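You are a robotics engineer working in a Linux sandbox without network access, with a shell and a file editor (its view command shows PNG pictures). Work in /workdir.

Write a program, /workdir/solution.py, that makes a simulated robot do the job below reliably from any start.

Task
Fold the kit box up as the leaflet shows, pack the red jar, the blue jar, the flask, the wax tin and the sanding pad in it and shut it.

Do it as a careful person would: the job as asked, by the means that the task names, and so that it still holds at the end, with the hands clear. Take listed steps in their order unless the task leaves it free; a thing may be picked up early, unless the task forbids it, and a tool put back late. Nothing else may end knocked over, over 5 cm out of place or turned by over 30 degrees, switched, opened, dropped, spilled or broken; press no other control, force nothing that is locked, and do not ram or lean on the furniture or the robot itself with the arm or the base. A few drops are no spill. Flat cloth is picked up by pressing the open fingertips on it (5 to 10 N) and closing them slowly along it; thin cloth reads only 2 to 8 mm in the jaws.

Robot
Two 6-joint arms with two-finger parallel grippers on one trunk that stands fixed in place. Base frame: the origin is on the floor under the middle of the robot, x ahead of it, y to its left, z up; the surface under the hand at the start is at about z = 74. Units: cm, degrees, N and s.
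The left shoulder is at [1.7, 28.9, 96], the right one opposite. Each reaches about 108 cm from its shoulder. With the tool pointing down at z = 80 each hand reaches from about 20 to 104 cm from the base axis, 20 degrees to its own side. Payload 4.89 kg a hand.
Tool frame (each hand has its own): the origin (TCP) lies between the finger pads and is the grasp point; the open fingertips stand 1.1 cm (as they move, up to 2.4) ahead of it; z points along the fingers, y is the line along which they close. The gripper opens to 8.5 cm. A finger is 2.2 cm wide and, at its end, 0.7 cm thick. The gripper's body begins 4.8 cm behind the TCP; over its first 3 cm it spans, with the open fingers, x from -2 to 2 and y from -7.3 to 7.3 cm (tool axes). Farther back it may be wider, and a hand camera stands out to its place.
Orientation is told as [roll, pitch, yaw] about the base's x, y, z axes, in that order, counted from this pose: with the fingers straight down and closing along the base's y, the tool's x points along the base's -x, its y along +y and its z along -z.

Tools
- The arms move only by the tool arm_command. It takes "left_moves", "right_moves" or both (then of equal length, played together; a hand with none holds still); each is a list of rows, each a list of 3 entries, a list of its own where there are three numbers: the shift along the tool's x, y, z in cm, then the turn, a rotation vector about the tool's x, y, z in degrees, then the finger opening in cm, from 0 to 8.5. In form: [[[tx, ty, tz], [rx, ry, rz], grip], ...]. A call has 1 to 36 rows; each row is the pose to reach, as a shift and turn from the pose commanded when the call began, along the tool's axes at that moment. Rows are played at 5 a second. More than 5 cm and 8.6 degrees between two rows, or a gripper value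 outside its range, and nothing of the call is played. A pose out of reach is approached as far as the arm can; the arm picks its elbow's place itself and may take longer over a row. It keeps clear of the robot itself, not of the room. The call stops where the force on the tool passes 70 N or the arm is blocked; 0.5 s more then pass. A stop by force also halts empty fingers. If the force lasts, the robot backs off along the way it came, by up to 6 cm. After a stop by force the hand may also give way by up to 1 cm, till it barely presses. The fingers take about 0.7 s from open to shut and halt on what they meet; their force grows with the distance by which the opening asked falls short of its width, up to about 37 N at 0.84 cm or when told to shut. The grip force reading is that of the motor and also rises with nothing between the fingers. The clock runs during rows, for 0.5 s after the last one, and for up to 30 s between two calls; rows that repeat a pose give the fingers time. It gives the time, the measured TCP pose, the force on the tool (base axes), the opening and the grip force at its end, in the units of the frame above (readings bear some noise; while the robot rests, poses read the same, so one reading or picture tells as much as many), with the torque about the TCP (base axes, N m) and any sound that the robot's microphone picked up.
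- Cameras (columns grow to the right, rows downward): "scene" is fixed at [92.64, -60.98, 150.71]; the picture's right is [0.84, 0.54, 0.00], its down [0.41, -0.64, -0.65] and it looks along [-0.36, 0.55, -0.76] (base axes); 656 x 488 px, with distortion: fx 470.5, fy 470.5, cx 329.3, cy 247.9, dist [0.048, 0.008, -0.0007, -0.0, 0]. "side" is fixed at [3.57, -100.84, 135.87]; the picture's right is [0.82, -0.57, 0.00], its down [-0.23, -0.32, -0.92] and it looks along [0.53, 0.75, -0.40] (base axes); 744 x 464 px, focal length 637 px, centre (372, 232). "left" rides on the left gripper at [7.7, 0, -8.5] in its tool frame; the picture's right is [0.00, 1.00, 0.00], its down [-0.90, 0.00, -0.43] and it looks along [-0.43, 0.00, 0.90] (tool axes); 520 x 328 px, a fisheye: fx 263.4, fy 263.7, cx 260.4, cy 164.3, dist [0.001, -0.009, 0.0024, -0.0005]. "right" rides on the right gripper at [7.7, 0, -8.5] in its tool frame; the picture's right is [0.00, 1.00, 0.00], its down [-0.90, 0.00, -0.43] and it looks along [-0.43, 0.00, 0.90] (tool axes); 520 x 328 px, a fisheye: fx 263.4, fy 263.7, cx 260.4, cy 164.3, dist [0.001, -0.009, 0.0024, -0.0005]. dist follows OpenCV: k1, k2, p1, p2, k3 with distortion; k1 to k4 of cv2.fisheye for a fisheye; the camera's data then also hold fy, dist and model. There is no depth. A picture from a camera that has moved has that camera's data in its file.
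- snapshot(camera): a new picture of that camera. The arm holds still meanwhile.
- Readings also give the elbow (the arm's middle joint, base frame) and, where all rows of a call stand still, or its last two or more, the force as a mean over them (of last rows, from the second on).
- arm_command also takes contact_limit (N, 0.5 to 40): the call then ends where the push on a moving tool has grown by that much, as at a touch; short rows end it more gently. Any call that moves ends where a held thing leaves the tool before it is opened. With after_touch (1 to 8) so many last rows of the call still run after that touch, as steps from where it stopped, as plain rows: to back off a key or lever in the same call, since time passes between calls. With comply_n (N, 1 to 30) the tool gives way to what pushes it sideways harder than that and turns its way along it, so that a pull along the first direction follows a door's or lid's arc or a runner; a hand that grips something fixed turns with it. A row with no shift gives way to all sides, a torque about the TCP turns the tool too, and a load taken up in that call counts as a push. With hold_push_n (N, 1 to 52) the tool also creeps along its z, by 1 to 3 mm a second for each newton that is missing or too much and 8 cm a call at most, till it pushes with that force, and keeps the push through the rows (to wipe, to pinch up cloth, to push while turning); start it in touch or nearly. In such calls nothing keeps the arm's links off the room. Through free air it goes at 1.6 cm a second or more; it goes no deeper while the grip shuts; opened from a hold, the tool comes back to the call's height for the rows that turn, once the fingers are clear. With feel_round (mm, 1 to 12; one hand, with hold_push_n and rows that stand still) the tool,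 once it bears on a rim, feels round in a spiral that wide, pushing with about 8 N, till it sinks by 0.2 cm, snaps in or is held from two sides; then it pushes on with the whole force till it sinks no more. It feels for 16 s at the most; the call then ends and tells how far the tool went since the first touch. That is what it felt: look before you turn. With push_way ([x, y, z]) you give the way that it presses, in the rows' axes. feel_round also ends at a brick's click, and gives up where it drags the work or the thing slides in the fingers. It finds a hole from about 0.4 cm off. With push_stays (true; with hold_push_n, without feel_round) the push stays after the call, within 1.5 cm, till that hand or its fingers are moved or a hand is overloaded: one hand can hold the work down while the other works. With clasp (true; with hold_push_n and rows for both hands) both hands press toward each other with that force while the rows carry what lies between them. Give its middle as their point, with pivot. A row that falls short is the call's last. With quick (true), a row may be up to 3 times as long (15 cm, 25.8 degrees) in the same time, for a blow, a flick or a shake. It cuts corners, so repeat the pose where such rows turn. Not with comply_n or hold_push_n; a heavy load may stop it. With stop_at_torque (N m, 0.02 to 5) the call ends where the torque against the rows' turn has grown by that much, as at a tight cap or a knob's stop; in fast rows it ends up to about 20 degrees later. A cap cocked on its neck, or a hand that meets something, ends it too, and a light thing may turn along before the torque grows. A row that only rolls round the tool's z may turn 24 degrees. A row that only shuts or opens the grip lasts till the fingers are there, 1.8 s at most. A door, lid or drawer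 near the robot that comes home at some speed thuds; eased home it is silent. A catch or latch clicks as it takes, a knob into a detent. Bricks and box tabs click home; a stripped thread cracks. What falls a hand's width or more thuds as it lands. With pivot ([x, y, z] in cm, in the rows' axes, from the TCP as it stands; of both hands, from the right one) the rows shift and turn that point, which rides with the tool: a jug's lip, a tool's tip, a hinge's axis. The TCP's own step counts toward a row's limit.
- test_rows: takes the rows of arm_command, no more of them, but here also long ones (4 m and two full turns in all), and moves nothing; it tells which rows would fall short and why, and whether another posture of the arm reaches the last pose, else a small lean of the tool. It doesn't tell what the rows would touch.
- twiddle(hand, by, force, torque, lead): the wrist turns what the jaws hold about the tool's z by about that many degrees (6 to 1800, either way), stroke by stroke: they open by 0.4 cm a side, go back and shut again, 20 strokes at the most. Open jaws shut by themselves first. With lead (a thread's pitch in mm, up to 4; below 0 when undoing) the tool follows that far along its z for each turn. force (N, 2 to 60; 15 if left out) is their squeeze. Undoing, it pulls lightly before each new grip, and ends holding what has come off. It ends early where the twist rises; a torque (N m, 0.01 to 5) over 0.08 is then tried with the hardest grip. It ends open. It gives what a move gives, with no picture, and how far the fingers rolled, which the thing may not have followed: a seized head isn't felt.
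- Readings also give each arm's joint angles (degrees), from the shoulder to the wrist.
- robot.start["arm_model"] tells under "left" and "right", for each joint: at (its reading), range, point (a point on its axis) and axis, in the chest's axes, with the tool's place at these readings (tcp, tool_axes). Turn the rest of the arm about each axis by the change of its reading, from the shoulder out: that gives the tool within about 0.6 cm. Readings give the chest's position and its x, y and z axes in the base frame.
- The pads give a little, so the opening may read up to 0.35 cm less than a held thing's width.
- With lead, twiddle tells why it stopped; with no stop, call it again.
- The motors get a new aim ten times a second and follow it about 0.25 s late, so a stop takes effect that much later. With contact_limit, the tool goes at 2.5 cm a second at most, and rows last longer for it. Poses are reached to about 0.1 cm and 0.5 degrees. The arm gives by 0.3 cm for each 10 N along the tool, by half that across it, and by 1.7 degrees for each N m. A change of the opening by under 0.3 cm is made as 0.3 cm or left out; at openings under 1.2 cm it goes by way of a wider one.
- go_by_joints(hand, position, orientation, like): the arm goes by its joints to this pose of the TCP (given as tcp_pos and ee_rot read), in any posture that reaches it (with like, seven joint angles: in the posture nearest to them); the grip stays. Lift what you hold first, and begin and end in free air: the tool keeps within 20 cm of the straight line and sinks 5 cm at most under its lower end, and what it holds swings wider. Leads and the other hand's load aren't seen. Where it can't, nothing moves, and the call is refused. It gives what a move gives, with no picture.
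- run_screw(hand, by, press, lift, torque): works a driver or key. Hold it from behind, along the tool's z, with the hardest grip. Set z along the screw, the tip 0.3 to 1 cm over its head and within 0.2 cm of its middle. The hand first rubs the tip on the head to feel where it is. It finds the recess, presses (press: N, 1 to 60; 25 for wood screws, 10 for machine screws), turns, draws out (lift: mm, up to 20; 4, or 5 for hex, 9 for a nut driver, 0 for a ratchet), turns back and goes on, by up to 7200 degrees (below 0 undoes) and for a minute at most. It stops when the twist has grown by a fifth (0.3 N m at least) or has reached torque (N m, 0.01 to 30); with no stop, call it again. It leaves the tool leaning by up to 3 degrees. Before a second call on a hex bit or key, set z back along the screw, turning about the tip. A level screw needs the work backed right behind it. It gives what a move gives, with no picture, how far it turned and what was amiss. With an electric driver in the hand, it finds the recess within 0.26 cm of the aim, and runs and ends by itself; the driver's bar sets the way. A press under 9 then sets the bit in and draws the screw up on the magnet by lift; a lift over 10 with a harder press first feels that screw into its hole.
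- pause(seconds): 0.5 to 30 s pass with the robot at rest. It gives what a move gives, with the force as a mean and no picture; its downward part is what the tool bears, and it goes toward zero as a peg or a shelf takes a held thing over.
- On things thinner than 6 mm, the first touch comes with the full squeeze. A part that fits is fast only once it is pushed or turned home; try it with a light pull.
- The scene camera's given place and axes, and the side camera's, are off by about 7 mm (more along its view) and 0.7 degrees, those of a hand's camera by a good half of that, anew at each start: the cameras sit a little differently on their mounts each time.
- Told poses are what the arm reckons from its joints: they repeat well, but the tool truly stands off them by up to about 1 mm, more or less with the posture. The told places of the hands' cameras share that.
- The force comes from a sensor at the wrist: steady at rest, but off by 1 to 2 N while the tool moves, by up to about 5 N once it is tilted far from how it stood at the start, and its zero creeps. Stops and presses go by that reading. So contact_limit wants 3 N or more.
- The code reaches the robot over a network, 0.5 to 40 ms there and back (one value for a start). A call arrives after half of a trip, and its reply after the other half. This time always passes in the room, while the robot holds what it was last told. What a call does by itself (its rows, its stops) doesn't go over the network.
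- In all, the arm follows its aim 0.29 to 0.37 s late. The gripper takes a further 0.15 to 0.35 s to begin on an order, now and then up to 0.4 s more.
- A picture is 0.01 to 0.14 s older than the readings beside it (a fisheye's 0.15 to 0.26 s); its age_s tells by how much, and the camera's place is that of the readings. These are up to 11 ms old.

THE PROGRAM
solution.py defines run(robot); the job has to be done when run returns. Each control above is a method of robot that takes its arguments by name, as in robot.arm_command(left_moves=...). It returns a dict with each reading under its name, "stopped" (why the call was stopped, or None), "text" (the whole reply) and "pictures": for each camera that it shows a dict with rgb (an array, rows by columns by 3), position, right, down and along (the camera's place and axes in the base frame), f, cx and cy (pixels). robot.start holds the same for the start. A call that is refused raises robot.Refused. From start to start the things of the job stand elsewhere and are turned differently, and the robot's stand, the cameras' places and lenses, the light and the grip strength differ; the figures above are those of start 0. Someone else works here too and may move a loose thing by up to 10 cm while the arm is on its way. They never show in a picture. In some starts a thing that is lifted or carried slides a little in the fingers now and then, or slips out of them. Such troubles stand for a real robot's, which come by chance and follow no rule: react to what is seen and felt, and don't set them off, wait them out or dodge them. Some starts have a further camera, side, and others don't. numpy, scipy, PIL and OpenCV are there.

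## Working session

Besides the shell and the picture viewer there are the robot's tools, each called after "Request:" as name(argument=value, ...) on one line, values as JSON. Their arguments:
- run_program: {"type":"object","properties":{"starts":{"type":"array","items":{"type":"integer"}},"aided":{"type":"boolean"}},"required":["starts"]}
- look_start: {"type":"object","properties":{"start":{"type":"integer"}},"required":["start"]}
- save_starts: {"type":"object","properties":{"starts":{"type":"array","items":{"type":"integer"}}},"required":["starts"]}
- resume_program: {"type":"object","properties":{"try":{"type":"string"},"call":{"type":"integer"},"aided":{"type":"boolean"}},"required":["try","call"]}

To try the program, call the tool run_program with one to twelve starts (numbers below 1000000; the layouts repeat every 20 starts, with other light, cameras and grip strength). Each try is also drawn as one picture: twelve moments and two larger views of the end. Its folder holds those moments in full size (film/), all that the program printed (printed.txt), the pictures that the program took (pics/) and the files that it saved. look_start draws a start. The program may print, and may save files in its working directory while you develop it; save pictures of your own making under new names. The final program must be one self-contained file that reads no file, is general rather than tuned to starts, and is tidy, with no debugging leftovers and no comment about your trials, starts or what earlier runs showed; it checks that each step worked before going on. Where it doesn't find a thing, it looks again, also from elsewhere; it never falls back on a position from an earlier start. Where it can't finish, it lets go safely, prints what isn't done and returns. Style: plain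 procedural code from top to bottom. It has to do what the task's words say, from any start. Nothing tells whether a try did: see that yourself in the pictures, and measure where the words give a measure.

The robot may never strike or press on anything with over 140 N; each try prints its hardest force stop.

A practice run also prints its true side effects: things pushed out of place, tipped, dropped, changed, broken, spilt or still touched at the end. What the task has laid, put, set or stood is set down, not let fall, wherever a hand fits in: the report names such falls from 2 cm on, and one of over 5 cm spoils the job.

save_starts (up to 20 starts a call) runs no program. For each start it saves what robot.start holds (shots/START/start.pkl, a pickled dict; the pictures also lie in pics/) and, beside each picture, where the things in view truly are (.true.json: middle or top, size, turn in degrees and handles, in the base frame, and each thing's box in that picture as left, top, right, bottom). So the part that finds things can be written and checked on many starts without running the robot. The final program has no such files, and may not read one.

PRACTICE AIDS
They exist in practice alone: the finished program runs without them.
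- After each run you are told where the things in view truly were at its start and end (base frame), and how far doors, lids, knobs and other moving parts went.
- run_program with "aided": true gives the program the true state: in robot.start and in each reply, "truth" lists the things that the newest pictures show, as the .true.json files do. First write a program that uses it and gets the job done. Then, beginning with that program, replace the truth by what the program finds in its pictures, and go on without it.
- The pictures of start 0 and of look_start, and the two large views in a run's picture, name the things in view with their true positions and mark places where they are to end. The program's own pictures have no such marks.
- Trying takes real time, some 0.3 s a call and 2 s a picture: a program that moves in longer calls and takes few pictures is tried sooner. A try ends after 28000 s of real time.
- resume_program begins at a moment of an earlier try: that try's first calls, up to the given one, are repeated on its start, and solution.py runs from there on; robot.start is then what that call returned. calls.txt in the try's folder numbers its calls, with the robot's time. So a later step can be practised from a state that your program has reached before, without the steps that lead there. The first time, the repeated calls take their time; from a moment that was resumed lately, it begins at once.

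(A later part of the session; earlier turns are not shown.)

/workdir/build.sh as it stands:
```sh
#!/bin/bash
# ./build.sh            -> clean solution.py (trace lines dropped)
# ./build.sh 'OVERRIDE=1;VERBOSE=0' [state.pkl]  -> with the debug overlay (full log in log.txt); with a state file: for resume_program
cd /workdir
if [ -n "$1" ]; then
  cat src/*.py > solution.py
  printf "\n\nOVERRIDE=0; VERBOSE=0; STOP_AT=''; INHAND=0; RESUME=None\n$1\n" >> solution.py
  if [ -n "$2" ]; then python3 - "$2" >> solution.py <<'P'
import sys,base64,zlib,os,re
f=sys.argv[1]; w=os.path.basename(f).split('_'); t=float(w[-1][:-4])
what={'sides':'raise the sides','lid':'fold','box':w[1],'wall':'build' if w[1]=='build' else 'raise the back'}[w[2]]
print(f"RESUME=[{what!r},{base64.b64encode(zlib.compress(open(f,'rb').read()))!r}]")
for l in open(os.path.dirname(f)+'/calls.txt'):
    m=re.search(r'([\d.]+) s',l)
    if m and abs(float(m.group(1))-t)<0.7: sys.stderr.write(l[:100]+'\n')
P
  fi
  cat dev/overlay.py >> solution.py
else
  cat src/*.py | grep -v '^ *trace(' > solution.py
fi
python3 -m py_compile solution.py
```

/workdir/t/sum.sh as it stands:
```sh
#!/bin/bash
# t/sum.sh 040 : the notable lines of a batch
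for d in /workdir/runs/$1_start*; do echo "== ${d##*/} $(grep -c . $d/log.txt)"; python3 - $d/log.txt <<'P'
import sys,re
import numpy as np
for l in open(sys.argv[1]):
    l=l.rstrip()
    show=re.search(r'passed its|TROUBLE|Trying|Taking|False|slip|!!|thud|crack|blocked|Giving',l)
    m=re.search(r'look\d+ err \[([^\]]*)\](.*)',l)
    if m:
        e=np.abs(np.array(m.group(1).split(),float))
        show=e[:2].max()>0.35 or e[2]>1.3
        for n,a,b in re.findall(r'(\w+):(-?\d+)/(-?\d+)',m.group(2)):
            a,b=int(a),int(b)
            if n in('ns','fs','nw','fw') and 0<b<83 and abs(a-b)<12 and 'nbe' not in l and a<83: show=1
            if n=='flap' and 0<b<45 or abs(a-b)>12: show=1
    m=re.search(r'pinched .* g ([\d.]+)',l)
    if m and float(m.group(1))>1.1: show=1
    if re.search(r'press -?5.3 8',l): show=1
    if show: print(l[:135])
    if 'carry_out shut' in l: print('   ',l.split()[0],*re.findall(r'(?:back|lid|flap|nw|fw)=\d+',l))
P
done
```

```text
truly, at the end (base frame, cm): kit box middle [70.7, 2.8, 74.1], turned -7.0 degrees; red jar middle [68.6, -0.8, 75.8], turned 105.0 degrees; kit box inside top [70.7, 3.0, 74.3], turned -7.0 degrees; blue jar middle [76.1, 5.8, 75.8], turned 121.0 degrees; flask middle [74.8, 0.2, 75.4], turned -51.0 degrees; wax tin middle [65.0, 3.5, 75.3], turned -135.0 degrees; sanding pad middle [70.2, 7.8, 75.4], turned -12.0 degrees; yellow dish middle [62.5, 57.0, 74.7], turned -90.0 degrees; pink pot middle [62.0, 72.0, 76.3], turned -90.0 degrees; kit box left back ear middle [65.1, 11.5, 76.8], turned to 89.6 degrees (shut 90.0, open 0.0)
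truly, parts that move: kit box left lid wing turns from 90 (shut) to 0 (open) degrees: 0 at the start, 0 to 166.1 on the way, 94.7 at the end; kit box lid turns from 90 (shut) to 0 (open) degrees: 0 at the start, -0.3 to 94.1 on the way, 94.1 at the end; kit box left back ear turns from 90 (shut) to 0 (open) degrees: 0 at the start, -67.2 to 151.6 on the way, 89.6 at the end; kit box lid flap turns from 90 (shut) to 0 (open) degrees: 0 at the start, 0 to 110.1 on the way, 85.7 at the end; kit box back wall turns from 90 (shut) to 0 (open) degrees: -0 at the start, -0.1 to 90.5 on the way, 88.3 at the end; kit box inner wall turns from 90 (shut) to 0 (open) degrees: -0 at the start, -0 to 109.4 on the way, 86 at the end; kit box wall top turns from 90 (shut) to 0 (open) degrees: -0 at the start, -0 to 98.6 on the way, 93.2 at the end; kit box right lid wing turns from 90 (shut) to 0 (open) degrees: 0 at the start, 0 to 164.3 on the way, 94.9 at the end
t772 take_hold TROUBLE something is in the way of the fingers ['[10.6  44.44  4.46] F[-0.3  0.  -0.3]', '[-11.93 -49.   
Taking the sanding pad: something is in the way of the fingers.
t784 take_hold TROUBLE something is in the way of the fingers ['[10.58 44.41  4.56] F[ 0.  -0.1 -0.2]', '[-11.92 -48.99 
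Taking the sanding pad: something is in the way of the fingers.
Trying to shut the box: the lid does not stay shut.
The box is folded, packed and shut.

start 30: the program ran to its end; ended at 823 s after 431 calls; force stops 0; side effects: none; picture: runs/040_start30/film.png
truly, at the start (base frame, cm): kit box middle [71.4, 6.6, 74.1], turned 24.0 degrees; red jar middle [57.4, -23.1, 75.5], turned 62.0 degrees; kit box inside top [71.3, 6.7, 74.3], turned 24.0 degrees; blue jar middle [71.7, -32.8, 75.5], turned -41.0 degrees; flask middle [76.7, -23.7, 75.1], turned 142.0 degrees; wax tin middle [76.4, 46.8, 75.0], turned 46.0 degrees; sanding pad middle [64.4, 46.3, 75.1], turned -39.0 degrees; kit box lid middle [62.8, 26.1, 74.1], turned to 0.0 degrees (shut 90.0, open 0.0); kit box back wall middle [67.0, 16.6, 74.1], turned to -0.0 degrees (shut 90.0, open 0.0); kit box right lid wing middle [73.1, 31.0, 74.1], turned to 0.0 degrees (shut 90.0, open 0.0); kit box right back ear middle [78.4, 21.4, 74.1], turned to 0.0 degrees (shut 90.0, open 0.0); kit box lid flap middle [58.8, 35.2, 74.1], turned to 0.0 degrees (shut 90.0, open 0.0); kit box left lid wing middle [52.3, 21.9, 74.1], turned to 0.0 degrees (shut 90.0, open 0.0); kit box left back ear middle [55.7, 11.5, 74.1], turned to 0.0 degrees (shut 90.0, open 0.0); kit box right side middle [82.7, 11.5, 74.1], turned to 0.0 degrees (shut 90.0, open 0.0); kit box left side middle [60.0, 1.6, 74.1], turned to 0.0 degrees (shut 90.0, open 0.0)
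truly, at the end (base frame, cm): kit box middle [68.9, 4.7, 74.1], turned 4.0 degrees; red jar middle [67.6, 0.6, 75.8], turned 147.0 degrees; kit box inside top [68.9, 4.8, 74.3], turned 4.0 degrees; blue jar middle [73.6, 8.7, 75.8], turned -1.0 degrees; flask middle [73.5, 2.9, 75.4], turned 140.0 degrees; wax tin middle [63.0, 4.2, 75.3], turned 39.0 degrees; sanding pad middle [67.5, 9.3, 75.4], turned 1.0 degrees; scrap tray middle [76.5, -53.0, 75.6], turned -90.0 degrees; kit box left back ear middle [61.7, 12.1, 76.9], turned to 89.5 degrees (shut 90.0, open 0.0); yellow dish middle [57.5, 72.0, 74.7], turned -90.0 degrees; kit box back wall middle [68.4, 12.9, 76.9], turned to 87.8 degrees (shut 90.0, open 0.0)
truly, parts that move: kit box lid turns from 90 (shut) to 0 (open) degrees: 0 at the start, -0.3 to 94 on the way, 94 at the end; kit box back wall turns from 90 (shut) to 0 (open) degrees: -0 at the start, -0.1 to 90.5 on the way, 87.8 at the end; kit box right lid wing turns from 90 (shut) to 0 (open) degrees: 0 at the start, 0 to 164.7 on the way, 95.3 at the end; kit box right back ear turns from 90 (shut) to 0 (open) degrees: 0 at the start, -58.6 to 151.4 on the way, 89.5 at the end; kit box lid flap turns from 90 (shut) to 0 (open) degrees: 0 at the start, 0 to 111.6 on the way, 85.8 at the end; kit box left lid wing turns from 90 (shut) to 0 (open) degrees: 0 at the start, 0 to 166.3 on the way, 95.8 at the end; kit box left back ear turns from 90 (shut) to 0 (open) degrees: 0 at the start, -60.3 to 150.5 on the way, 89.5 at the end; kit box right side turns from 90 (shut) to 0 (open) degrees: 0 at the start, 0 to 155 on the way, 89.9 at the end
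The box is folded, packed and shut.

start 32: the program ran to its end; ended at 770 s after 411 calls; force stops 0; side effects: none; picture: runs/040_start32/film.png
truly, at the start (base frame, cm): kit box middle [75.0, -7.3, 74.1], turned 13.0 degrees; red jar middle [95.5, -30.1, 75.5], turned -11.0 degrees; kit box inside top [74.9, -7.1, 74.3], turned 13.0 degrees; blue jar middle [69.7, -35.6, 75.5], turned -93.0 degrees; flask middle [84.0, -36.3, 75.1], turned -97.0 degrees; wax tin middle [75.1, 43.7, 75.0], turned 149.0 degrees; sanding pad middle [89.9, 19.2, 75.1], turned 115.0 degrees; kit box left lid wing middle [59.1, 11.3, 74.1], turned to 0.0 degrees (shut 90.0, open 0.0); kit box lid flap middle [68.0, 23.2, 74.1], turned to 0.0 degrees (shut 90.0, open 0.0); kit box lid middle [70.2, 13.5, 74.1], turned to 0.0 degrees (shut 90.0, open 0.0); kit box left front ear middle [65.3, -20.5, 74.1], turned to -0.0 degrees (shut 90.0, open 0.0); kit box inner wall middle [78.8, -23.9, 74.1], turned to -0.0 degrees (shut 90.0, open 0.0); kit box left back ear middle [60.5, 0.4, 74.1], turned to 0.0 degrees (shut 90.0, open 0.0); kit box wall top middle [78.1, -20.9, 74.1], turned to -0.0 degrees (shut 90.0, open 0.0); kit box front wall middle [77.4, -17.9, 74.1], turned to -0.0 degrees (shut 90.0, open 0.0); kit box back wall middle [72.5, 3.4, 74.1], turned to -0.0 degrees (shut 90.0, open 0.0)
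truly, at the end (base frame, cm): kit box middle [72.3, -2.0, 74.1], turned 5.0 degrees; red jar middle [71.1, -6.1, 75.8], turned 75.0 degrees; kit box inside top [72.3, -1.8, 74.3], turned 5.0 degrees; blue jar middle [77.1, 2.3, 75.8], turned -52.0 degrees; flask middle [77.1, -3.7, 75.4], turned 141.0 degrees; wax tin middle [66.6, -2.6, 75.3], turned 144.0 degrees; sanding pad middle [70.8, 2.7, 75.4], turned -179.0 degrees; yellow dish middle [62.5, 67.0, 74.7], turned -90.0 degrees; kit box left front ear middle [66.4, -10.4, 76.9], turned to 89.6 degrees (shut 90.0, open 0.0)
truly, parts that move: kit box left lid wing turns from 90 (shut) to 0 (open) degrees: 0 at the start, 0 to 163.1 on the way, 94.3 at the end; kit box lid flap turns from 90 (shut) to 0 (open) degrees: 0 at the start, 0 to 111.1 on the way, 85.4 at the end; kit box lid turns from 90 (shut) to 0 (open) degrees: 0 at the start, -0.4 to 94.4 on the way, 94.4 at the end; kit box left front ear turns from 90 (shut) to 0 (open) degrees: -0 at the start, -59.7 to 150.4 on the way, 89.6 at the end; kit box inner wall turns from 90 (shut) to 0 (open) degrees: -0 at the start, -0 to 106 on the way, 85.5 at the end; kit box left back ear turns from 90 (shut) to 0 (open) degrees: 0 at the start, -59.7 to 149.8 on the way, 89.6 at the end; kit box wall top turns from 90 (shut) to 0 (open) degrees: -0 at the start, -0 to 98.3 on the way, 93.7 at the end; kit box front wall turns from 90 (shut) to 0 (open) degrees: -0 at the start, -0 to 90.5 on the way, 89.5 at the end
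The box is folded, packed and shut.

start 33: the program ran to its end; ended at 820 s after 419 calls; force stops 0; side effects: none; picture: runs/040_start33/film.png
truly, at the start (base frame, cm): kit box middle [68.3, -7.0, 74.1], turned -22.0 degrees; red jar middle [60.3, -31.7, 75.5], turned 115.0 degrees; kit box inside top [68.4, -6.8, 74.3], turned -22.0 degrees; blue jar middle [86.4, -45.5, 75.5], turned 144.0 degrees; flask middle [65.2, -40.7, 75.1], turned 56.0 degrees; wax tin middle [56.4, 26.6, 75.0], turned 110.0 degrees; sanding pad middle [76.2, 37.3, 75.1], turned -153.0 degrees; kit box left back ear middle [60.8, 7.6, 74.1], turned to 0.0 degrees (shut 90.0, open 0.0); kit box left lid wing middle [65.9, 17.4, 74.1], turned to 0.0 degrees (shut 90.0, open 0.0); kit box inner wall middle [62.0, -22.8, 74.1], turned to -0.0 degrees (shut 90.0, open 0.0); kit box wall top middle [63.1, -20.0, 74.1], turned to -0.0 degrees (shut 90.0, open 0.0); kit box left side middle [56.8, -2.3, 74.1], turned to 0.0 degrees (shut 90.0, open 0.0); kit box right front ear middle [75.8, -21.6, 74.1], turned to -0.0 degrees (shut 90.0, open 0.0); kit box front wall middle [64.2, -17.1, 74.1], turned to -0.0 degrees (shut 90.0, open 0.0); kit box back wall middle [72.4, 3.2, 74.1], turned to -0.0 degrees (shut 90.0, open 0.0); kit box lid middle [76.3, 12.8, 74.1], turned to 0.0 degrees (shut 90.0, open 0.0)
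truly, at the end (base frame, cm): kit box middle [66.1, -6.3, 74.1], turned -4.0 degrees; red jar middle [64.2, -10.0, 75.8], turned -168.0 degrees; kit box inside top [66.2, -6.1, 74.3], turned -4.0 degrees; blue jar middle [71.3, -2.8, 75.8], turned 175.0 degrees; flask middle [70.6, -8.7, 75.4], turned -47.0 degrees; wax tin middle [60.6, -6.0, 75.3], turned 97.0 degrees; sanding pad middle [65.3, -1.4, 75.4], turned 173.0 degrees; yellow dish middle [57.5, 57.0, 74.7], turned -90.0 degrees; kit box wall top middle [65.7, -14.1, 79.6], turned to 94.0 degrees (shut 90.0, open 0.0); kit box left front ear middle [59.0, -13.7, 76.9], turned to 89.6 degrees (shut 90.0, open 0.0); kit box front wall middle [65.6, -14.4, 76.9], turned to 89.5 degrees (shut 90.0, open 0.0); kit box inner wall middle [65.7, -13.7, 76.9], turned to 85.2 degrees (shut 90.0, open 0.0); kit box lid flap middle [65.7, -13.3, 77.0], turned to 86.2 degrees (shut 90.0, open 0.0); folded blue t-shirt middle [78.7, 61.7, 77.1], turned -89.0 degrees; folded blue t-shirt middle [77.9, 60.9, 75.0], turned -91.0 degrees; kit box right front ear middle [72.4, -14.5, 76.9], turned to 89.6 degrees (shut 90.0, open 0.0)
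truly, parts that move: kit box left back ear turns from 90 (shut) to 0 (open) degrees: 0 at the start, -60.8 to 152.5 on the way, 89.5 at the end; kit box left lid wing turns from 90 (shut) to 0 (open) degrees: 0 at the start, 0 to 166.3 on the way, 96.2 at the end; kit box inner wall turns from 90 (shut) to 0 (open) degrees: -0 at the start, -0 to 109 on the way, 85.2 at the end; kit box wall top turns from 90 (shut) to 0 (open) degrees: -0 at the start, -0 to 97.5 on the way, 94 at the end; kit box left side turns from 90 (shut) to 0 (open) degrees: 0 at the start, 0 to 155.6 on the way, 90.6 at the end; kit box right front ear turns from 90 (shut) to 0 (open) degrees: -0 at the start, -51.7 to 151.2 on the way, 89.6 at the end; kit box front wall turns from 90 (shut) to 0 (open) degrees: -0 at the start, -0 to 90.5 on the way, 89.5 at the end; kit box back wall turns from 90 (shut) to 0 (open) degrees: -0 at the start, -0.1 to 90.5 on the way, 87.8 at the end
The box is folded, packed and shut.

start 34: the program ran to its end; ended at 822 s after 440 calls; force stops 0; side effects: none; picture: runs/040_start34/film.png
truly, at the start (base frame, cm): kit box middle [68.9, -11.2, 74.1], turned 12.0 degrees; red jar middle [95.3, -33.6, 75.5], turned 84.0 degrees; kit box inside top [68.8, -11.0, 74.3], turned 12.0 degrees; blue jar middle [60.6, -48.1, 75.5], turned -128.0 degrees; flask middle [77.6, -39.7, 75.1], turned 138.0 degrees; wax tin middle [57.7, 29.9, 75.0], turned -100.0 degrees; sanding pad middle [70.5, 30.8, 75.1], turned 131.0 degrees; kit box left front ear middle [59.0, -24.3, 74.1], turned to -0.0 degrees (shut 90.0, open 0.0); kit box inner wall middle [72.4, -27.9, 74.1], turned to -0.0 degrees (shut 90.0, open 0.0); kit box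 wall top middle [71.8, -24.9, 74.1], turned to -0.0 degrees (shut 90.0, open 0.0); kit box front wall middle [71.2, -21.9, 74.1], turned to -0.0 degrees (shut 90.0, open 0.0); kit box lid flap middle [62.3, 19.4, 74.1], turned to 0.0 degrees (shut 90.0, open 0.0); kit box left lid wing middle [53.3, 7.6, 74.1], turned to 0.0 degrees (shut 90.0, open 0.0); kit box lid middle [64.4, 9.6, 74.1], turned to 0.0 degrees (shut 90.0, open 0.0); kit box left side middle [56.7, -13.8, 74.1], turned to 0.0 degrees (shut 90.0, open 0.0); kit box left back ear middle [54.5, -3.3, 74.1], turned to 0.0 degrees (shut 90.0, open 0.0)
truly, at the end (base frame, cm): kit box middle [66.1, -11.0, 74.1], turned 10.0 degrees; red jar middle [65.3, -15.3, 75.8], turned 145.0 degrees; kit box inside top [66.1, -10.9, 74.3], turned 10.0 degrees; blue jar middle [70.4, -6.6, 75.8], turned -84.0 degrees; flask middle [70.8, -12.3, 75.4], turned 146.0 degrees; wax tin middle [60.3, -12.2, 75.3], turned -101.0 degrees; sanding pad middle [64.1, -6.6, 75.4], turned -173.0 degrees; yellow dish middle [52.5, 57.0, 74.7], turned -90.0 degrees; kit box left front ear middle [60.9, -19.9, 76.9], turned to 89.6 degrees (shut 90.0, open 0.0); kit box wall top middle [67.5, -18.8, 79.6], turned to 94.7 degrees (shut 90.0, open 0.0); kit box front wall middle [67.5, -19.1, 76.9], turned to 89.5 degrees (shut 90.0, open 0.0); kit box inner wall middle [67.4, -18.4, 76.9], turned to 84.5 degrees (shut 90.0, open 0.0); kit box lid flap middle [67.3, -18.0, 76.7], turned to 85.2 degrees (shut 90.0, open 0.0); folded blue t-shirt middle [73.7, 61.7, 77.1], turned -89.0 degrees; kit box left side middle [56.6, -12.7, 76.9], turned to 90.1 degrees (shut 90.0, open 0.0); kit box left lid wing middle [57.2, -12.2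, 77.2], turned to 96.2 degrees (shut 90.0, open 0.0)
truly, parts that move: kit box left front ear turns from 90 (shut) to 0 (open) degrees: -0 at the start, -63.1 to 151.8 on the way, 89.6 at the end; kit box inner wall turns from 90 (shut) to 0 (open) degrees: -0 at the start, -0 to 109.3 on the way, 84.5 at the end; kit box wall top turns from 90 (shut) to 0 (open) degrees: -0 at the start, -0 to 98.3 on the way, 94.7 at the end; kit box front wall turns from 90 (shut) to 0 (open) degrees: -0 at the start, -0 to 90.5 on the way, 89.5 at the end; kit box lid flap turns from 90 (shut) to 0 (open) degrees: 0 at the start, 0 to 111 on the way, 85.2 at the end; kit box left lid wing turns from 90 (shut) to 0 (open) degrees: 0 at the start, 0 to 169 on the way, 96.2 at the end; kit box lid turns from 90 (shut) to 0 (open) degrees: 0 at the start, -0.3 to 94.6 on the way, 94.6 at the end; kit box left side turns from 90 (shut) to 0 (open) degrees: 0 at the start, 0 to 156.3 on the way, 90.1 at the end
The box is folded, packed and shut.

start 35: the program ran to its end; ended at 732 s after 378 calls; force stops 0; side effects: none; picture: runs/040_start35/film.png
truly, at the start (base frame, cm): kit box middle [56.6, 5.5, 74.1], turned 8.0 degrees; red jar middle [78.9, -11.1, 75.5], turned -65.0 degrees; kit box inside top [56.6, 5.7, 74.3], turned 8.0 degrees; blue jar middle [43.4, -20.9, 75.5], turned 48.0 degrees; flask middle [54.0, -33.6, 75.1], turned -57.0 degrees; wax tin middle [74.2, 36.6, 75.0], turned 115.0 degrees; sanding pad middle [54.6, 47.4, 75.1], turned -166.0 degrees; kit box lid middle [53.6, 26.6, 74.1], turned to 0.0 degrees (shut 90.0, open 0.0); kit box back wall middle [55.1, 16.3, 74.1], turned to -0.0 degrees (shut 90.0, open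 0.0); kit box right lid wing middle [64.8, 28.5, 74.1], turned to 0.0 degrees (shut 90.0, open 0.0); kit box left lid wing middle [42.3, 25.3, 74.1], turned to 0.0 degrees (shut 90.0, open 0.0); kit box lid flap middle [52.2, 36.5, 74.1], turned to 0.0 degrees (shut 90.0, open 0.0); kit box right back ear middle [67.4, 17.9, 74.1], turned to 0.0 degrees (shut 90.0, open 0.0); kit box left back ear middle [42.8, 14.4, 74.1], turned to 0.0 degrees (shut 90.0, open 0.0); kit box right side middle [68.9, 7.2, 74.1], turned to 0.0 degrees (shut 90.0, open 0.0); kit box left side middle [44.3, 3.7, 74.1], turned to 0.0 degrees (shut 90.0, open 0.0)
truly, at the end (base frame, cm): kit box middle [59.3, 4.6, 74.1], turned 2.0 degrees; red jar middle [57.7, 0.8, 75.8], turned 1.0 degrees; kit box inside top [59.2, 4.8, 74.3], turned 2.0 degrees; blue jar middle [64.1, 8.6, 75.8], turned 86.0 degrees; flask middle [63.7, 2.7, 75.4], turned -42.0 degrees; wax tin middle [53.4, 4.3, 75.3], turned 105.0 degrees; sanding pad middle [57.9, 9.3, 75.4], turned 179.0 degrees; acorn finial middle [61.5, -71.2, 94.7], turned -90.0 degrees; scrap tray middle [61.5, -53.0, 75.6], turned -90.0 degrees; green spindle middle [61.5, -74.9, 85.7], turned -90.0 degrees; kit box left back ear middle [52.3, 12.3, 76.9], turned to 89.5 degrees (shut 90.0, open 0.0); yellow crest board middle [61.5, -80.0, 93.3], turned -90.0 degrees; kit box back wall middle [59.0, 12.9, 76.9], turned to 87.9 degrees (shut 90.0, open 0.0); spindle rail middle [61.5, -80.0, 90.7], turned -90.0 degrees; green spindle middle [61.5, -78.3, 85.7], turned -90.0 degrees; kit box right back ear middle [65.7, 12.7, 76.9], turned to 89.5 degrees (shut 90.0, open 0.0)
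truly, parts that move: kit box lid turns from 90 (shut) to 0 (open) degrees: 0 at the start, -0.3 to 94.6 on the way, 94.6 at the end; kit box back wall turns from 90 (shut) to 0 (open) degrees: -0 at the start, -0.1 to 90.5 on the way, 87.9 at the end; kit box right lid wing turns from 90 (shut) to 0 (open) degrees: 0 at the start, 0 to 165.1 on the way, 95.5 at the end; kit box left lid wing turns from 90 (shut) to 0 (open) degrees: 0 at the start, 0 to 166.2 on the way, 95.7 at the end; kit box lid flap turns from 90 (shut) to 0 (open) degrees: 0 at the start, 0 to 108.3 on the way, 85.2 at the end; kit box right back ear turns from 90 (shut) to 0 (open) degrees: 0 at the start, -58.7 to 151.1 on the way, 89.5 at the end; kit box left back ear turns from 90 (shut) to 0 (open) degrees: 0 at the start, -63.8 to 151.4 on the way, 89.5 at the end; kit box right side turns from 90 (shut) to 0 (open) degrees: 0 at the start, 0 to 155 on the way, 89.9 at the end
The box is folded, packed and shut.

start 36: the program ran to its end; ended at 764 s after 403 calls; force stops 0; side effects: none; picture: runs/040_start36/film.png
truly, at the start (base frame, cm): kit box middle [56.7, -5.1, 74.1], turned -16.0 degrees; red jar middle [76.2, -12.0, 75.5], turned 152.0 degrees; kit box inside top [56.8, -5.0, 74.3], turned -16.0 degrees; blue jar middle [49.7, -34.8, 75.5], turned 137.0 degrees; flask middle [79.6, -22.8, 75.1], turned -163.0 degrees; wax tin middle [67.4, 35.2, 75.0], turned 92.0 degrees; sanding pad middle [51.2, 39.0, 75.1], turned 129.0 degrees; kit box left lid wing middle [52.0, 18.8, 74.1], turned to 0.0 degrees (shut 90.0, open 0.0); kit box lid middle [62.7, 15.3, 74.1], turned to 0.0 degrees (shut 90.0, open 0.0); kit box lid flap middle [65.5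, 24.9, 74.1], turned to 0.0 degrees (shut 90.0, open 0.0); kit box left back ear middle [47.9, 8.7, 74.1], turned to 0.0 degrees (shut 90.0, open 0.0); kit box back wall middle [59.8, 5.3, 74.1], turned to -0.0 degrees (shut 90.0, open 0.0); kit box right lid wing middle [73.7, 12.5, 74.1], turned to 0.0 degrees (shut 90.0, open 0.0); kit box inner wall middle [52.0, -21.5, 74.1], turned to -0.0 degrees (shut 90.0, open 0.0); kit box wall top middle [52.8, -18.6, 74.1], turned to -0.0 degrees (shut 90.0, open 0.0); kit box right front ear middle [65.6, -18.9, 74.1], turned to -0.0 degrees (shut 90.0, open 0.0)
truly, at the end (base frame, cm): kit box middle [59.3, -5.7, 74.1], turned -9.0 degrees; red jar middle [57.1, -9.2, 75.8], turned -136.0 degrees; kit box inside top [59.3, -5.5, 74.3], turned -9.0 degrees; blue jar middle [64.7, -2.7, 75.8], turned 163.0 degrees; flask middle [63.3, -8.5, 75.4], turned 127.0 degrees; wax tin middle [53.5, -5.0, 75.3], turned 72.0 degrees; sanding pad middle [58.9, -0.8, 75.4], turned 169.0 degrees; scrap tray middle [61.5, -58.0, 75.6], turned -90.0 degrees; acorn finial middle [61.5, -76.2, 94.7], turned -90.0 degrees; kit box wall top middle [58.1, -13.4, 79.6], turned to 94.0 degrees (shut 90.0, open 0.0); kit box front wall middle [58.0, -13.8, 76.9], turned to 89.5 degrees (shut 90.0, open 0.0); yellow dish middle [42.5, 67.0, 74.7], turned -90.0 degrees; kit box inner wall middle [58.1, -13.1, 76.9], turned to 85.2 degrees (shut 90.0, open 0.0); kit box left front ear middle [51.5, -12.4, 76.9], turned to 89.6 degrees (shut 90.0, open 0.0); kit box lid flap middle [58.2, -12.6, 76.7], turned to 85.2 degrees (shut 90.0, open 0.0); kit box right front ear middle [64.7, -14.5, 76.9], turned to 89.6 degrees (shut 90.0, open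 0.0)
truly, parts that move: kit box left lid wing turns from 90 (shut) to 0 (open) degrees: 0 at the start, 0 to 164.8 on the way, 95.8 at the end; kit box lid turns from 90 (shut) to 0 (open) degrees: 0 at the start, -0.3 to 94.6 on the way, 94.6 at the end; kit box lid flap turns from 90 (shut) to 0 (open) degrees: 0 at the start, 0 to 109.2 on the way, 85.2 at the end; kit box left back ear turns from 90 (shut) to 0 (open) degrees: 0 at the start, -61.4 to 151.1 on the way, 89.5 at the end; kit box back wall turns from 90 (shut) to 0 (open) degrees: -0 at the start, -0.1 to 90.5 on the way, 87.9 at the end; kit box right lid wing turns from 90 (shut) to 0 (open) degrees: 0 at the start, 0 to 163.1 on the way, 94.7 at the end; kit box inner wall turns from 90 (shut) to 0 (open) degrees: -0 at the start, -0 to 109.2 on the way, 85.2 at the end; kit box wall top turns from 90 (shut) to 0 (open) degrees: -0 at the start, -0 to 98.4 on the way, 94 at the end
The box is folded, packed and shut.

start 21: the program ran to its end; ended at 752 s after 390 calls; force stops 0; side effects: none; picture: runs/040_start21/film.png
truly, at the start (base frame, cm): kit box middle [64.6, -5.5, 74.1], turned -7.0 degrees; red jar middle [59.2, -33.4, 75.5], turned 49.0 degrees; kit box inside top [64.7, -5.3, 74.3], turned -7.0 degrees; blue jar middle [77.0, -31.5, 75.5], turned 126.0 degrees; flask middle [46.6, -39.8, 75.1], turned 41.0 degrees; wax tin middle [69.4, 39.1, 75.0], turned -144.0 degrees; sanding pad middle [52.0, 31.2, 75.1], turned -171.0 degrees; kit box inner wall middle [62.4, -22.4, 74.1], turned to -0.0 degrees (shut 90.0, open 0.0); kit box wall top middle [62.8, -19.4, 74.1], turned to -0.0 degrees (shut 90.0, open 0.0); kit box front wall middle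 [63.2, -16.3, 74.1], turned to -0.0 degrees (shut 90.0, open 0.0); kit box left lid wing middle [56.2, 17.5, 74.1], turned to 0.0 degrees (shut 90.0, open 0.0); kit box left front ear middle [50.9, -14.5, 74.1], turned to -0.0 degrees (shut 90.0, open 0.0); kit box left back ear middle [53.7, 6.8, 74.1], turned to 0.0 degrees (shut 90.0, open 0.0); kit box right front ear middle [75.5, -17.7, 74.1], turned to -0.0 degrees (shut 90.0, open 0.0); kit box lid middle [67.4, 15.7, 74.1], turned to 0.0 degrees (shut 90.0, open 0.0); kit box lid flap middle [68.7, 25.5, 74.1], turned to 0.0 degrees (shut 90.0, open 0.0)
truly, at the end (base frame, cm): kit box middle [63.7, -6.3, 74.1], turned -7.0 degrees; red jar middle [61.5, -9.7, 75.8], turned 120.0 degrees; kit box inside top [63.7, -6.1, 74.3], turned -7.0 degrees; blue jar middle [68.9, -3.0, 75.8], turned 155.0 degrees; flask middle [67.8, -8.8, 75.4], turned -50.0 degrees; wax tin middle [57.9, -5.7, 75.3], turned -162.0 degrees; sanding pad middle [63.1, -1.3, 75.4], turned 170.0 degrees; yellow dish middle [47.5, 62.0, 74.7], turned -90.0 degrees; kit box wall top middle [62.8, -14.1, 79.6], turned to 94.4 degrees (shut 90.0, open 0.0); scrap tray middle [66.5, -63.0, 75.6], turned -90.0 degrees; kit box left front ear middle [56.1, -13.3, 76.9], turned to 89.6 degrees (shut 90.0, open 0.0); folded blue t-shirt middle [68.7, 66.7, 77.1], turned -89.0 degrees; kit box front wall middle [62.7, -14.4, 76.9], turned to 89.5 degrees (shut 90.0, open 0.0); kit box inner wall middle [62.8, -13.7, 76.9], turned to 84.9 degrees (shut 90.0, open 0.0); folded blue t-shirt middle [67.9, 65.9, 75.0], turned -91.0 degrees; kit box lid flap middle [62.9, -13.3, 76.9], turned to 86.0 degrees (shut 90.0, open 0.0)
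truly, parts that move: kit box inner wall turns from 90 (shut) to 0 (open) degrees: -0 at the start, -0 to 108.6 on the way, 84.9 at the end; kit box wall top turns from 90 (shut) to 0 (open) degrees: -0 at the start, -0 to 97.8 on the way, 94.4 at the end; kit box front wall turns from 90 (shut) to 0 (open) degrees: -0 at the start, -0 to 90.5 on the way, 89.5 at the end; kit box left lid wing turns from 90 (shut) to 0 (open) degrees: 0 at the start, 0 to 165.8 on the way, 95.9 at the end; kit box left front ear turns from 90 (shut) to 0 (open) degrees: -0 at the start, -61 to 152.1 on the way, 89.6 at the end; kit box left back ear turns from 90 (shut) to 0 (open) degrees: 0 at the start, -60.9 to 149.1 on the way, 89.5 at the end; kit box right front ear turns from 90 (shut) to 0 (open) degrees: -0 at the start, -56.3 to 152.8 on the way, 89.6 at the end; kit box lid turns from 90 (shut) to 0 (open) degrees: 0 at the start, -0.3 to 93.8 on the way, 93.8 at the end
The box is folded, packed and shut.

start 26: the program ran to its end; ended at 733 s after 387 calls; force stops 0; side effects: none; picture: runs/040_start26/film.png
truly, at the start (base frame, cm): kit box middle [63.1, -9.9, 74.1], turned 2.0 degrees; red jar middle [50.9, -40.8, 75.5], turned -33.0 degrees; kit box inside top [63.1, -9.8, 74.3], turned 2.0 degrees; blue jar middle [63.4, -41.3, 75.5], turned 65.0 degrees; flask middle [77.8, -31.4, 75.1], turned 37.0 degrees; wax tin middle [53.8, 35.7, 75.0], turned 13.0 degrees; sanding pad middle [70.5, 36.4, 75.1], turned 175.0 degrees; kit box lid middle [62.3, 11.4, 74.1], turned to 0.0 degrees (shut 90.0, open 0.0); kit box left lid wing middle [50.9, 11.3, 74.1], turned to 0.0 degrees (shut 90.0, open 0.0); kit box back wall middle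 [62.7, 1.0, 74.1], turned to -0.0 degrees (shut 90.0, open 0.0); kit box lid flap middle [61.9, 21.3, 74.1], turned to 0.0 degrees (shut 90.0, open 0.0); kit box left back ear middle [50.3, 0.3, 74.1], turned to 0.0 degrees (shut 90.0, open 0.0); kit box right lid wing middle [73.6, 12.1, 74.1], turned to 0.0 degrees (shut 90.0, open 0.0); kit box right back ear middle [75.1, 1.3, 74.1], turned to 0.0 degrees (shut 90.0, open 0.0); kit box inner wall middle [63.7, -27.0, 74.1], turned to -0.0 degrees (shut 90.0, open 0.0); kit box left side middle [50.7, -10.4, 74.1], turned to 0.0 degrees (shut 90.0, open 0.0)
truly, at the end (base frame, cm): kit box middle [62.6, -11.6, 74.1], turned 2.0 degrees; red jar middle [61.1, -15.6, 75.8], turned 49.0 degrees; kit box inside top [62.5, -11.4, 74.3], turned 2.0 degrees; blue jar middle [67.3, -7.7, 75.8], turned 102.0 degrees; flask middle [67.1, -13.4, 75.4], turned -42.0 degrees; wax tin middle [56.9, -12.0, 75.3], turned 4.0 degrees; sanding pad middle [61.2, -6.9, 75.4], turned 179.0 degrees; kit box wall top middle [62.9, -19.4, 79.6], turned to 94.3 degrees (shut 90.0, open 0.0); kit box left front ear middle [56.2, -19.7, 76.9], turned to 89.6 degrees (shut 90.0, open 0.0); yellow dish middle [52.5, 62.0, 74.7], turned -90.0 degrees; kit box front wall middle [62.9, -19.7, 76.9], turned to 89.5 degrees (shut 90.0, open 0.0); kit box inner wall middle [62.8, -19.0, 76.9], turned to 85.0 degrees (shut 90.0, open 0.0); kit box lid flap middle [62.8, -18.6, 76.7], turned to 85.2 degrees (shut 90.0, open 0.0); kit box right front ear middle [69.6, -19.1, 76.9], turned to 89.6 degrees (shut 90.0, open 0.0); kit box left side middle [52.9, -11.9, 76.9], turned to 90.1 degrees (shut 90.0, open 0.0); kit box left lid wing middle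 [53.5, -11.5, 77.2], turned to 94.8 degrees (shut 90.0, open 0.0)
truly, parts that move: kit box lid turns from 90 (shut) to 0 (open) degrees: 0 at the start, -0.2 to 94.6 on the way, 94.6 at the end; kit box left lid wing turns from 90 (shut) to 0 (open) degrees: 0 at the start, 0 to 163.7 on the way, 94.8 at the end; kit box back wall turns from 90 (shut) to 0 (open) degrees: -0 at the start, -0.1 to 90.5 on the way, 87.9 at the end; kit box lid flap turns from 90 (shut) to 0 (open) degrees: 0 at the start, 0 to 107.4 on the way, 85.2 at the end; kit box left back ear turns from 90 (shut) to 0 (open) degrees: 0 at the start, -64.5 to 152.7 on the way, 89.5 at the end; kit box right lid wing turns from 90 (shut) to 0 (open) degrees: 0 at the start, 0 to 166.4 on the way, 96.2 at the end; kit box right back ear turns from 90 (shut) to 0 (open) degrees: 0 at the start, -55.6 to 151.3 on the way, 89.5 at the end; kit box inner wall turns from 90 (shut) to 0 (open) degrees: -0 at the start, -0 to 109.3 on the way, 85 at the end
The box is folded, packed and shut.
```

```bash
cd /workdir && cp -r src /workdir/src_040 && t/sum.sh 040; for s in 28 29; do grep -A12 'carry_out pack' runs/040_start$s/log.txt | cut -c1-170; done
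```

```text
== 040_start20 93
  t551 look28 err [-0.19  0.25 -0.16] lid:11/-0 flap:42/58 inner:92/85 ffe:84/90
  t585 look30 err [-0.21  0.28  0.01] flap:42/58 inner:92/85 ffe:83/90
  t616 look32 err [-0.18  0.27  0.01] flap:44/58 inner:92/85 ffe:83/90
  t645 look34 err [-0.22  0.24 -0.02] flap:45/58 inner:92/85 top:86/94 ffe:83/90
  t715 look38 err [-0.14  0.13  0.02] flap:47/58 inner:92/85 top:81/94 ffe:83/90
  t719 look39 err [-0.25  0.22 -0.08] inner:92/85 top:81/94 ffe:83/90
  t745 look40 err [-0.21 -0.07 -0.48] lid:52/54 inner:92/85 top:81/94 ffe:84/90
  t778 look41 err [-0.13  0.14 -0.39] lid:94/95 back:87/88 inner:92/85 top:81/94
    t778 back=88 fw=96 flap=85 lid=95 nw=97
== 040_start21 94
  t651 look35 err [0.06 0.07 0.13] top:80/94
  t682 look37 err [-0.01  0.1   0.13] top:77/94
  t686 look38 err [-0.01  0.2  -0.04] top:78/94
  t711 look39 err [-0.15  0.    0.6 ] top:78/94 lid:52/53
  t745 look40 err [0.11 0.13 0.37] top:78/94 lid:94/94 back:87/88 fs:96/90
    t745 back=88 fw=95 flap=86 lid=94 nw=96
== 040_start26 91
  t598 look33 err [0.09 0.11 0.21] top:81/94
  t634 look35 err [ 0.01 -0.09  0.38] top:79/94
  t665 look37 err [-0.01 -0.08  0.36] top:76/94
  t670 look38 err [0.08 0.01 0.32] lid:9/-0 top:77/94 flap:46/58
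  t695 look39 err [-0.04 -0.01 -0.14] lid:57/55 top:77/94 flap:48/57
  t725 look40 err [0.08 0.01 0.66] lid:94/95 top:77/94 back:87/88 fs:95/90
    t725 back=88 fw=96 flap=85 lid=95 nw=95
== 040_start27 96
  t638 look35 err [ 0.09  0.08 -0.13] top:80/93
  t669 look37 err [ 0.05  0.22 -0.28] top:78/93
  t698 look39 err [ 0.11  0.21 -0.22] top:76/93
  t702 look40 err [ 0.05  0.19 -0.48] flap:46/57 top:76/93 lid:10/-0
  t727 look41 err [-0.    0.24 -0.25] top:76/93 lid:54/55
  t758 look42 err [ 0.06  0.14 -0.1 ] top:77/93 lid:93/94 nw:91/96 back:88/88
    t758 back=88 fw=96 flap=86 lid=94 nw=96
== 040_start28 114
  t532 look27 err [-0.14 -0.01 -0.34] back:31/37 flap:43/58 fw:103/97
  t536 look28 err [-0.22  0.14 -0.38] inner:93/86 back:31/37 lid:12/-0 flap:43/58 ffe:83/90
t553 take_hold red jar right False lean None gap 6.24
t557 take_hold red jar right False lean None gap 8.51
  t586 look32 err [-0.06  0.21 -0.24] inner:93/86 flap:43/58 ffe:82/90
  t616 look34 err [-0.13  0.2  -0.28] inner:93/86 top:88/94 flap:44/58 ffe:82/90
  t645 look36 err [-0.1   0.22 -0.26] inner:93/86 top:85/94 flap:45/58 ffe:82/90
The flask slipped out of the fingers.
t661 set_down right False [ 75.02   1.92 -52.26]
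t669 take_hold flask right False lean None gap 8.51
  t696 look41 err [-0.09  0.25 -0.2 ] inner:93/86 top:80/94 flap:46/58 ffe:82/90
  t728 look43 err [-0.17  0.07 -0.21] inner:93/86 top:78/94 flap:49/58 ffe:82/90
  t760 look45 err [-0.24  0.05 -0.2 ] inner:93/86 top:76/94 flap:51/58 ffe:83/90
  t765 look46 err [-0.17  0.14 -0.43] inner:93/86 top:76/94 back:31/36 lid:11/-0 flap:45/58 ffe:83/90
  t790 look47 err [-0.14 -0.03 -0.22] inner:93/86 top:76/94 lid:51/51 ffe:84/90
  t821 look48 err [-0.32  0.2  -0.26] inner:93/86 top:76/94 back:2/50 lid:87/48 flap:87/54 ffe:82/90
Trying to shut the box: the lid does not stay shut.
  t829 look49 err [-0.12  0.04 -0.68] inner:91/86 top:74/94 back:18/50 lid:76/48 flap:64/54 ffe:85/90
  t836 look50 err [-0.1   0.13 -0.78] inner:91/86 top:74/94 back:24/50 lid:71/48 fw:80/96
  t867 look51 err [-0.16  0.01  0.28] inner:91/86 top:74/94 nw:88/94 lid:61/63 fw:86/95
  t898 look52 err [-0.21  0.07  0.37] inner:91/86 top:74/94 nw:88/94 back:87/88 lid:93/94 fw:87/95
    t898 back=88 fw=95 flap=86 lid=94 nw=94
== 040_start29 118
    . t388 press -5.3 8 tip [-5.24 -7.63  5.94] F [ 0.9 -0.6  8.2] g 0.0 inner=109 top=70 front=90
    . t397 press 5.3 8 tip [ 5.29 -7.54  5.93] F [-1.3  0.5  8.2] g 0.0 inner=108 top=70 front=90
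  t403 look19 err [ 0.02  0.14 -0.41] inner:87/108 top:90/70 front:88/90
  t760 look40 err [-0.02 -0.01 -0.48] inner:92/86 top:79/93
t772 take_hold TROUBLE something is in the way of the fingers ['[10.6  44.44  4.46] F[-0.3  0.  -0.3]', '[-11.93 -49.    29.82] F[ 0.9 
Taking the sanding pad: something is in the way of the fingers.
t784 take_hold TROUBLE something is in the way of the fingers ['[10.58 44.41  4.56] F[ 0.  -0.1 -0.2]', '[-11.92 -48.99  29.81] F[ 0.7 
Taking the sanding pad: something is in the way of the fingers.
  t816 look44 err [-0.01 -0.05 -0.47] inner:92/86 top:77/93
  t821 look45 err [ 0.03  0.07 -0.55] inner:92/86 lid:11/-0 top:77/93 flap:46/58 back:32/37
  t848 look46 err [-0.1   0.03 -0.18] inner:92/86 lid:52/52 top:77/93
  t880 look47 err [-0.03 -0.03 -0.38] inner:92/86 lid:78/77 top:77/93 back:86/86 ffe:84/90
Trying to shut the box: the lid does not stay shut.
  t885 look48 err [-0.02 -0.03 -0.38] nw:101/95 inner:92/86 lid:77/77 top:77/93 back:86/86
  t891 look49 err [ 0.    0.04 -0.35] nw:103/95 inner:92/86 lid:77/77 top:77/93 back:86/86
  t918 look50 err [-0.1   0.08 -0.28] nw:103/95 inner:92/86 lid:75/77 top:77/93
  t951 look51 err [-0.07  0.06 -0.34] nw:102/95 inner:92/86 lid:93/94 top:76/93 back:88/88
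    t951 back=88 fw=95 flap=86 lid=94 nw=95
== 040_start30 98
t76 take_hold flask right False lean None gap 5.44
t80 take_hold flask right False lean None gap 8.51
  t685 look38 err [-0.1   0.2  -0.16] flap:51/56 top:81/94
  t720 look40 err [-0.05 -0.02 -0.17] top:79/94
  t751 look42 err [-0.09 -0.01 -0.18] top:77/94
  t756 look43 err [-0.06  0.19 -0.25] top:77/94
  t782 look44 err [-0.07  0.26  0.28] lid:51/53 top:77/94
  t815 look45 err [0.1  0.1  0.14] lid:95/94 back:87/88 top:77/94
    t815 back=88 fw=95 flap=86 lid=94 nw=96
== 040_start32 98
  t647 look37 err [-0.04  0.07  0.16] inner:92/86 top:80/94
  t674 look39 err [-0.05  0.06  0.11] inner:92/86 top:77/94
  t702 look41 err [0.01 0.08 0.18] inner:92/86 top:75/94
  t707 look42 err [-0.08  0.15 -0.01] inner:92/86 top:75/94
  t732 look43 err [-0.04  0.17  0.08] nw:86/94 inner:92/86 top:75/94 lid:55/55
  t762 look44 err [0.09 0.12 0.32] nw:87/94 inner:92/86 top:76/94 lid:94/94 back:88/88 fs:95/90
    t762 back=88 fw=96 flap=85 lid=94 nw=94
== 040_start33 96
  t581 look29 err [-0.04 -0.06  0.12] ffe:84/90 back:31/37 flap:43/57 fw:102/96
  t586 look30 err [-0.05  0.05  0.06] inner:92/85 back:31/37 lid:11/-0 flap:44/57
  t621 look32 err [-0.02  0.09  0.16] inner:92/85 flap:44/57
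  t651 look34 err [0.12 0.11 0.19] inner:92/85 top:88/94 flap:44/57
  t682 look36 err [0.01 0.09 0.18] inner:92/85 top:85/94 flap:44/57
  t748 look40 err [0.01 0.04 0.12] inner:92/85 top:80/94 flap:47/57
  t753 look41 err [-0.07  0.02  0.26] inner:92/85 top:80/94 flap:52/57
  t780 look42 err [-0.    0.07 -0.37] inner:92/85 top:80/94 lid:51/54
  t812 look43 err [-0.02  0.07  0.4 ] inner:92/85 top:80/94 back:88/88 lid:93/94
    t812 back=88 fw=96 flap=86 lid=94 nw=96
== 040_start34 99
t608 take_hold blue jar right False lean None gap 6.19
t615 take_hold blue jar right False lean None gap 8.48
t630 take_hold blue jar right False lean None gap 6.19
  t658 look38 err [-0.02  0.1  -0.36] top:81/95
  t687 look40 err [ 0.01  0.09 -0.29] top:79/95
  t720 look42 err [-0.08 -0.11 -0.24] top:76/95
  t751 look44 err [-0.04 -0.11 -0.24] top:74/95
  t756 look45 err [ 0.04  0.01 -0.34] top:75/95
  t783 look46 err [-0.12  0.22  0.09] lid:54/56 top:75/95
  t814 look47 err [ 0.09 -0.12 -0.17] lid:94/95 top:75/95 back:87/88
    t814 back=88 fw=96 flap=85 lid=95 nw=96
== 040_start35 91
  t596 look33 err [-0.17  0.22 -0.58] top:81/94
  t630 look35 err [-0.05  0.03 -0.49] top:79/94
  t662 look37 err [-0.05  0.03 -0.5 ] top:76/94
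  t667 look38 err [-0.13  0.18 -0.54] top:77/94
  t693 look39 err [-0.21 -0.02 -0.55] lid:50/53 top:77/94
  t724 look40 err [-0.11  0.02 -0.34] lid:95/95 back:86/88 top:77/94
    t724 back=88 fw=96 flap=85 lid=95 nw=96
== 040_start36 93
  t695 look39 err [-0.13  0.02  0.1 ] inner:92/85 top:79/94 ffe:84/90
  t700 look40 err [ 0.    0.16 -0.12] lid:9/-0 flap:46/58 inner:92/85 top:80/94
  t726 look41 err [-0.09  0.15  0.23] lid:56/57 inner:92/85 top:80/94 ffe:84/90
  t757 look42 err [-0.05  0.06  0.26] lid:94/95 inner:92/85 top:80/94 back:87/88 fw:100/95
    t757 back=88 fw=95 flap=85 lid=95 nw=96
t760 carry_out pack the box box [71.   4.6 -8. ] tilt 0 back=36 fbe=86 ffe=90 fs=90 fw=97 flap=58 front=90 inner=86 nbe=88 nfe=90 ns=91 nw=95 top=94
  t765 look46 err [-0.17  0.14 -0.43] inner:93/86 top:76/94 back:31/36 lid:11/-0 flap:45/58 ffe:83/90
    . t773 press tip [-2.91 -8.69  4.21] F [-2.2  2.  17.8] g 3.33 inner=86 top=94 front=90 back=36 flap=58
  t790 look47 err [-0.14 -0.03 -0.22] inner:93/86 top:76/94 lid:51/51 ffe:84/90
    . t798 press tip [-0.06 -7.74  5.79] F [-2.5 -1.7 10.5] g 0.0 inner=86 top=94 front=90 back=90 lid=51 flap=84
  t821 look48 err [-0.32  0.2  -0.26] inner:93/86 top:76/94 back:2/50 lid:87/48 flap:87/54 ffe:82/90
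Trying to shut the box: the lid does not stay shut.
  t829 look49 err [-0.12  0.04 -0.68] inner:91/86 top:74/94 back:18/50 lid:76/48 flap:64/54 ffe:85/90
  t836 look50 err [-0.1   0.13 -0.78] inner:91/86 top:74/94 back:24/50 lid:71/48 fw:80/96
    . t848 press tip [-2.99 -8.7   4.19] F [-3.2  2.2 18.5] g 3.33 inner=86 top=94 front=90 back=50 lid=48 flap=54
  t867 look51 err [-0.16  0.01  0.28] inner:91/86 top:74/94 nw:88/94 lid:61/63 fw:86/95
    . t874 press tip [ 0.03 -7.76  5.79] F [-2.7 -1.4 10.6] g 0.0 inner=86 top=94 front=90 back=84 lid=63 flap=81
  t898 look52 err [-0.21  0.07  0.37] inner:91/86 top:74/94 nw:88/94 back:87/88 lid:93/94 fw:87/95
t816 carry_out pack the box box [71.   4.7 -8. ] tilt 0 back=37 fbe=87 ffe=90 fs=90 fw=96 flap=58 front=90 inner=86 nbe=88 nfe=90 ns=91 nw=95 top=93
  t821 look45 err [ 0.03  0.07 -0.55] inner:92/86 lid:11/-0 top:77/93 flap:46/58 back:32/37
    . t830 press tip [-3.01 -8.7   4.2 ] F [-2.  -1.7 16.1] g 3.33 inner=86 top=93 flap=58 front=90 back=37
  t848 look46 err [-0.1   0.03 -0.18] inner:92/86 lid:52/52 top:77/93
    . t856 press tip [-0.05 -7.77  5.78] F [-1.5 -2.3 10.8] g 0.0 inner=86 lid=52 top=93 flap=89 front=90 back=90
  t880 look47 err [-0.03 -0.03 -0.38] inner:92/86 lid:78/77 top:77/93 back:86/86 ffe:84/90
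Trying to shut the box: the lid does not stay shut.
  t885 look48 err [-0.02 -0.03 -0.38] nw:101/95 inner:92/86 lid:77/77 top:77/93 back:86/86
  t891 look49 err [ 0.    0.04 -0.35] nw:103/95 inner:92/86 lid:77/77 top:77/93 back:86/86
    . t902 press tip [-2.95 -8.74  4.19] F [-1.8 -1.9 16.4] g 3.29 inner=86 lid=77 top=93 flap=91 front=90 back=86
  t918 look50 err [-0.1   0.08 -0.28] nw:103/95 inner:92/86 lid:75/77 top:77/93
    . t926 press tip [-0.   -7.81  5.69] F [-2.3 -2.1 10.8] g 0.0 inner=86 lid=80 top=93 flap=94 front=90 back=87
   t931 STOP stopped in row 1 (left hand): the held thing left the tool; the commanded pose is now the measured o
```

```bash
cd /workdir && ls runs/040_start28/state_shut* runs/040_start29/state_shut*; grep -E 'sanding|look4[0-4]' runs/040_start29/log.txt | cut -c1-150; ./build.sh "VERBOSE=2" runs/040_start28/state_shut_box_760.pkl; python3 - <<'E'
import pickle,cv2,numpy as np,glob
ims=[]
for n in (41,42,43):
    d=pickle.load(open(f'/workdir/runs/040_start29/look{n:03d}.pkl','rb')); ims.append(d['pictures'][0]['rgb'][...,::-1])
d=pickle.load(open(f'/workdir/runs/040_start29/look047.pkl','rb')); ims.append(d['pictures'][1]['rgb'][...,::-1])
cv2.imwrite('/tmp/a.png',np.vstack([np.hstack(ims[:2]),np.hstack(ims[2:])]))
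E
```

```text
runs/040_start28/state_shut_box_760.pkl
runs/040_start29/state_shut_box_816.pkl
t62 take_hold sanding pad left True lean 0 gap 4.22
  t760 look40 err [-0.02 -0.01 -0.48] inner:92/86 top:79/93
Taking the sanding pad: something is in the way of the fingers.
Taking the sanding pad: something is in the way of the fingers.
t798 take_hold sanding pad left True lean 0 gap 4.25
  t816 look44 err [-0.01 -0.05 -0.47] inner:92/86 top:77/93
t816 pack sanding pad [-1.1   4.77 -3.  ] err [ 0.01 -0.07] z 1.4 tilt 0 yaw 1408 759.6 s pause

409 759.6 s snapshot
```

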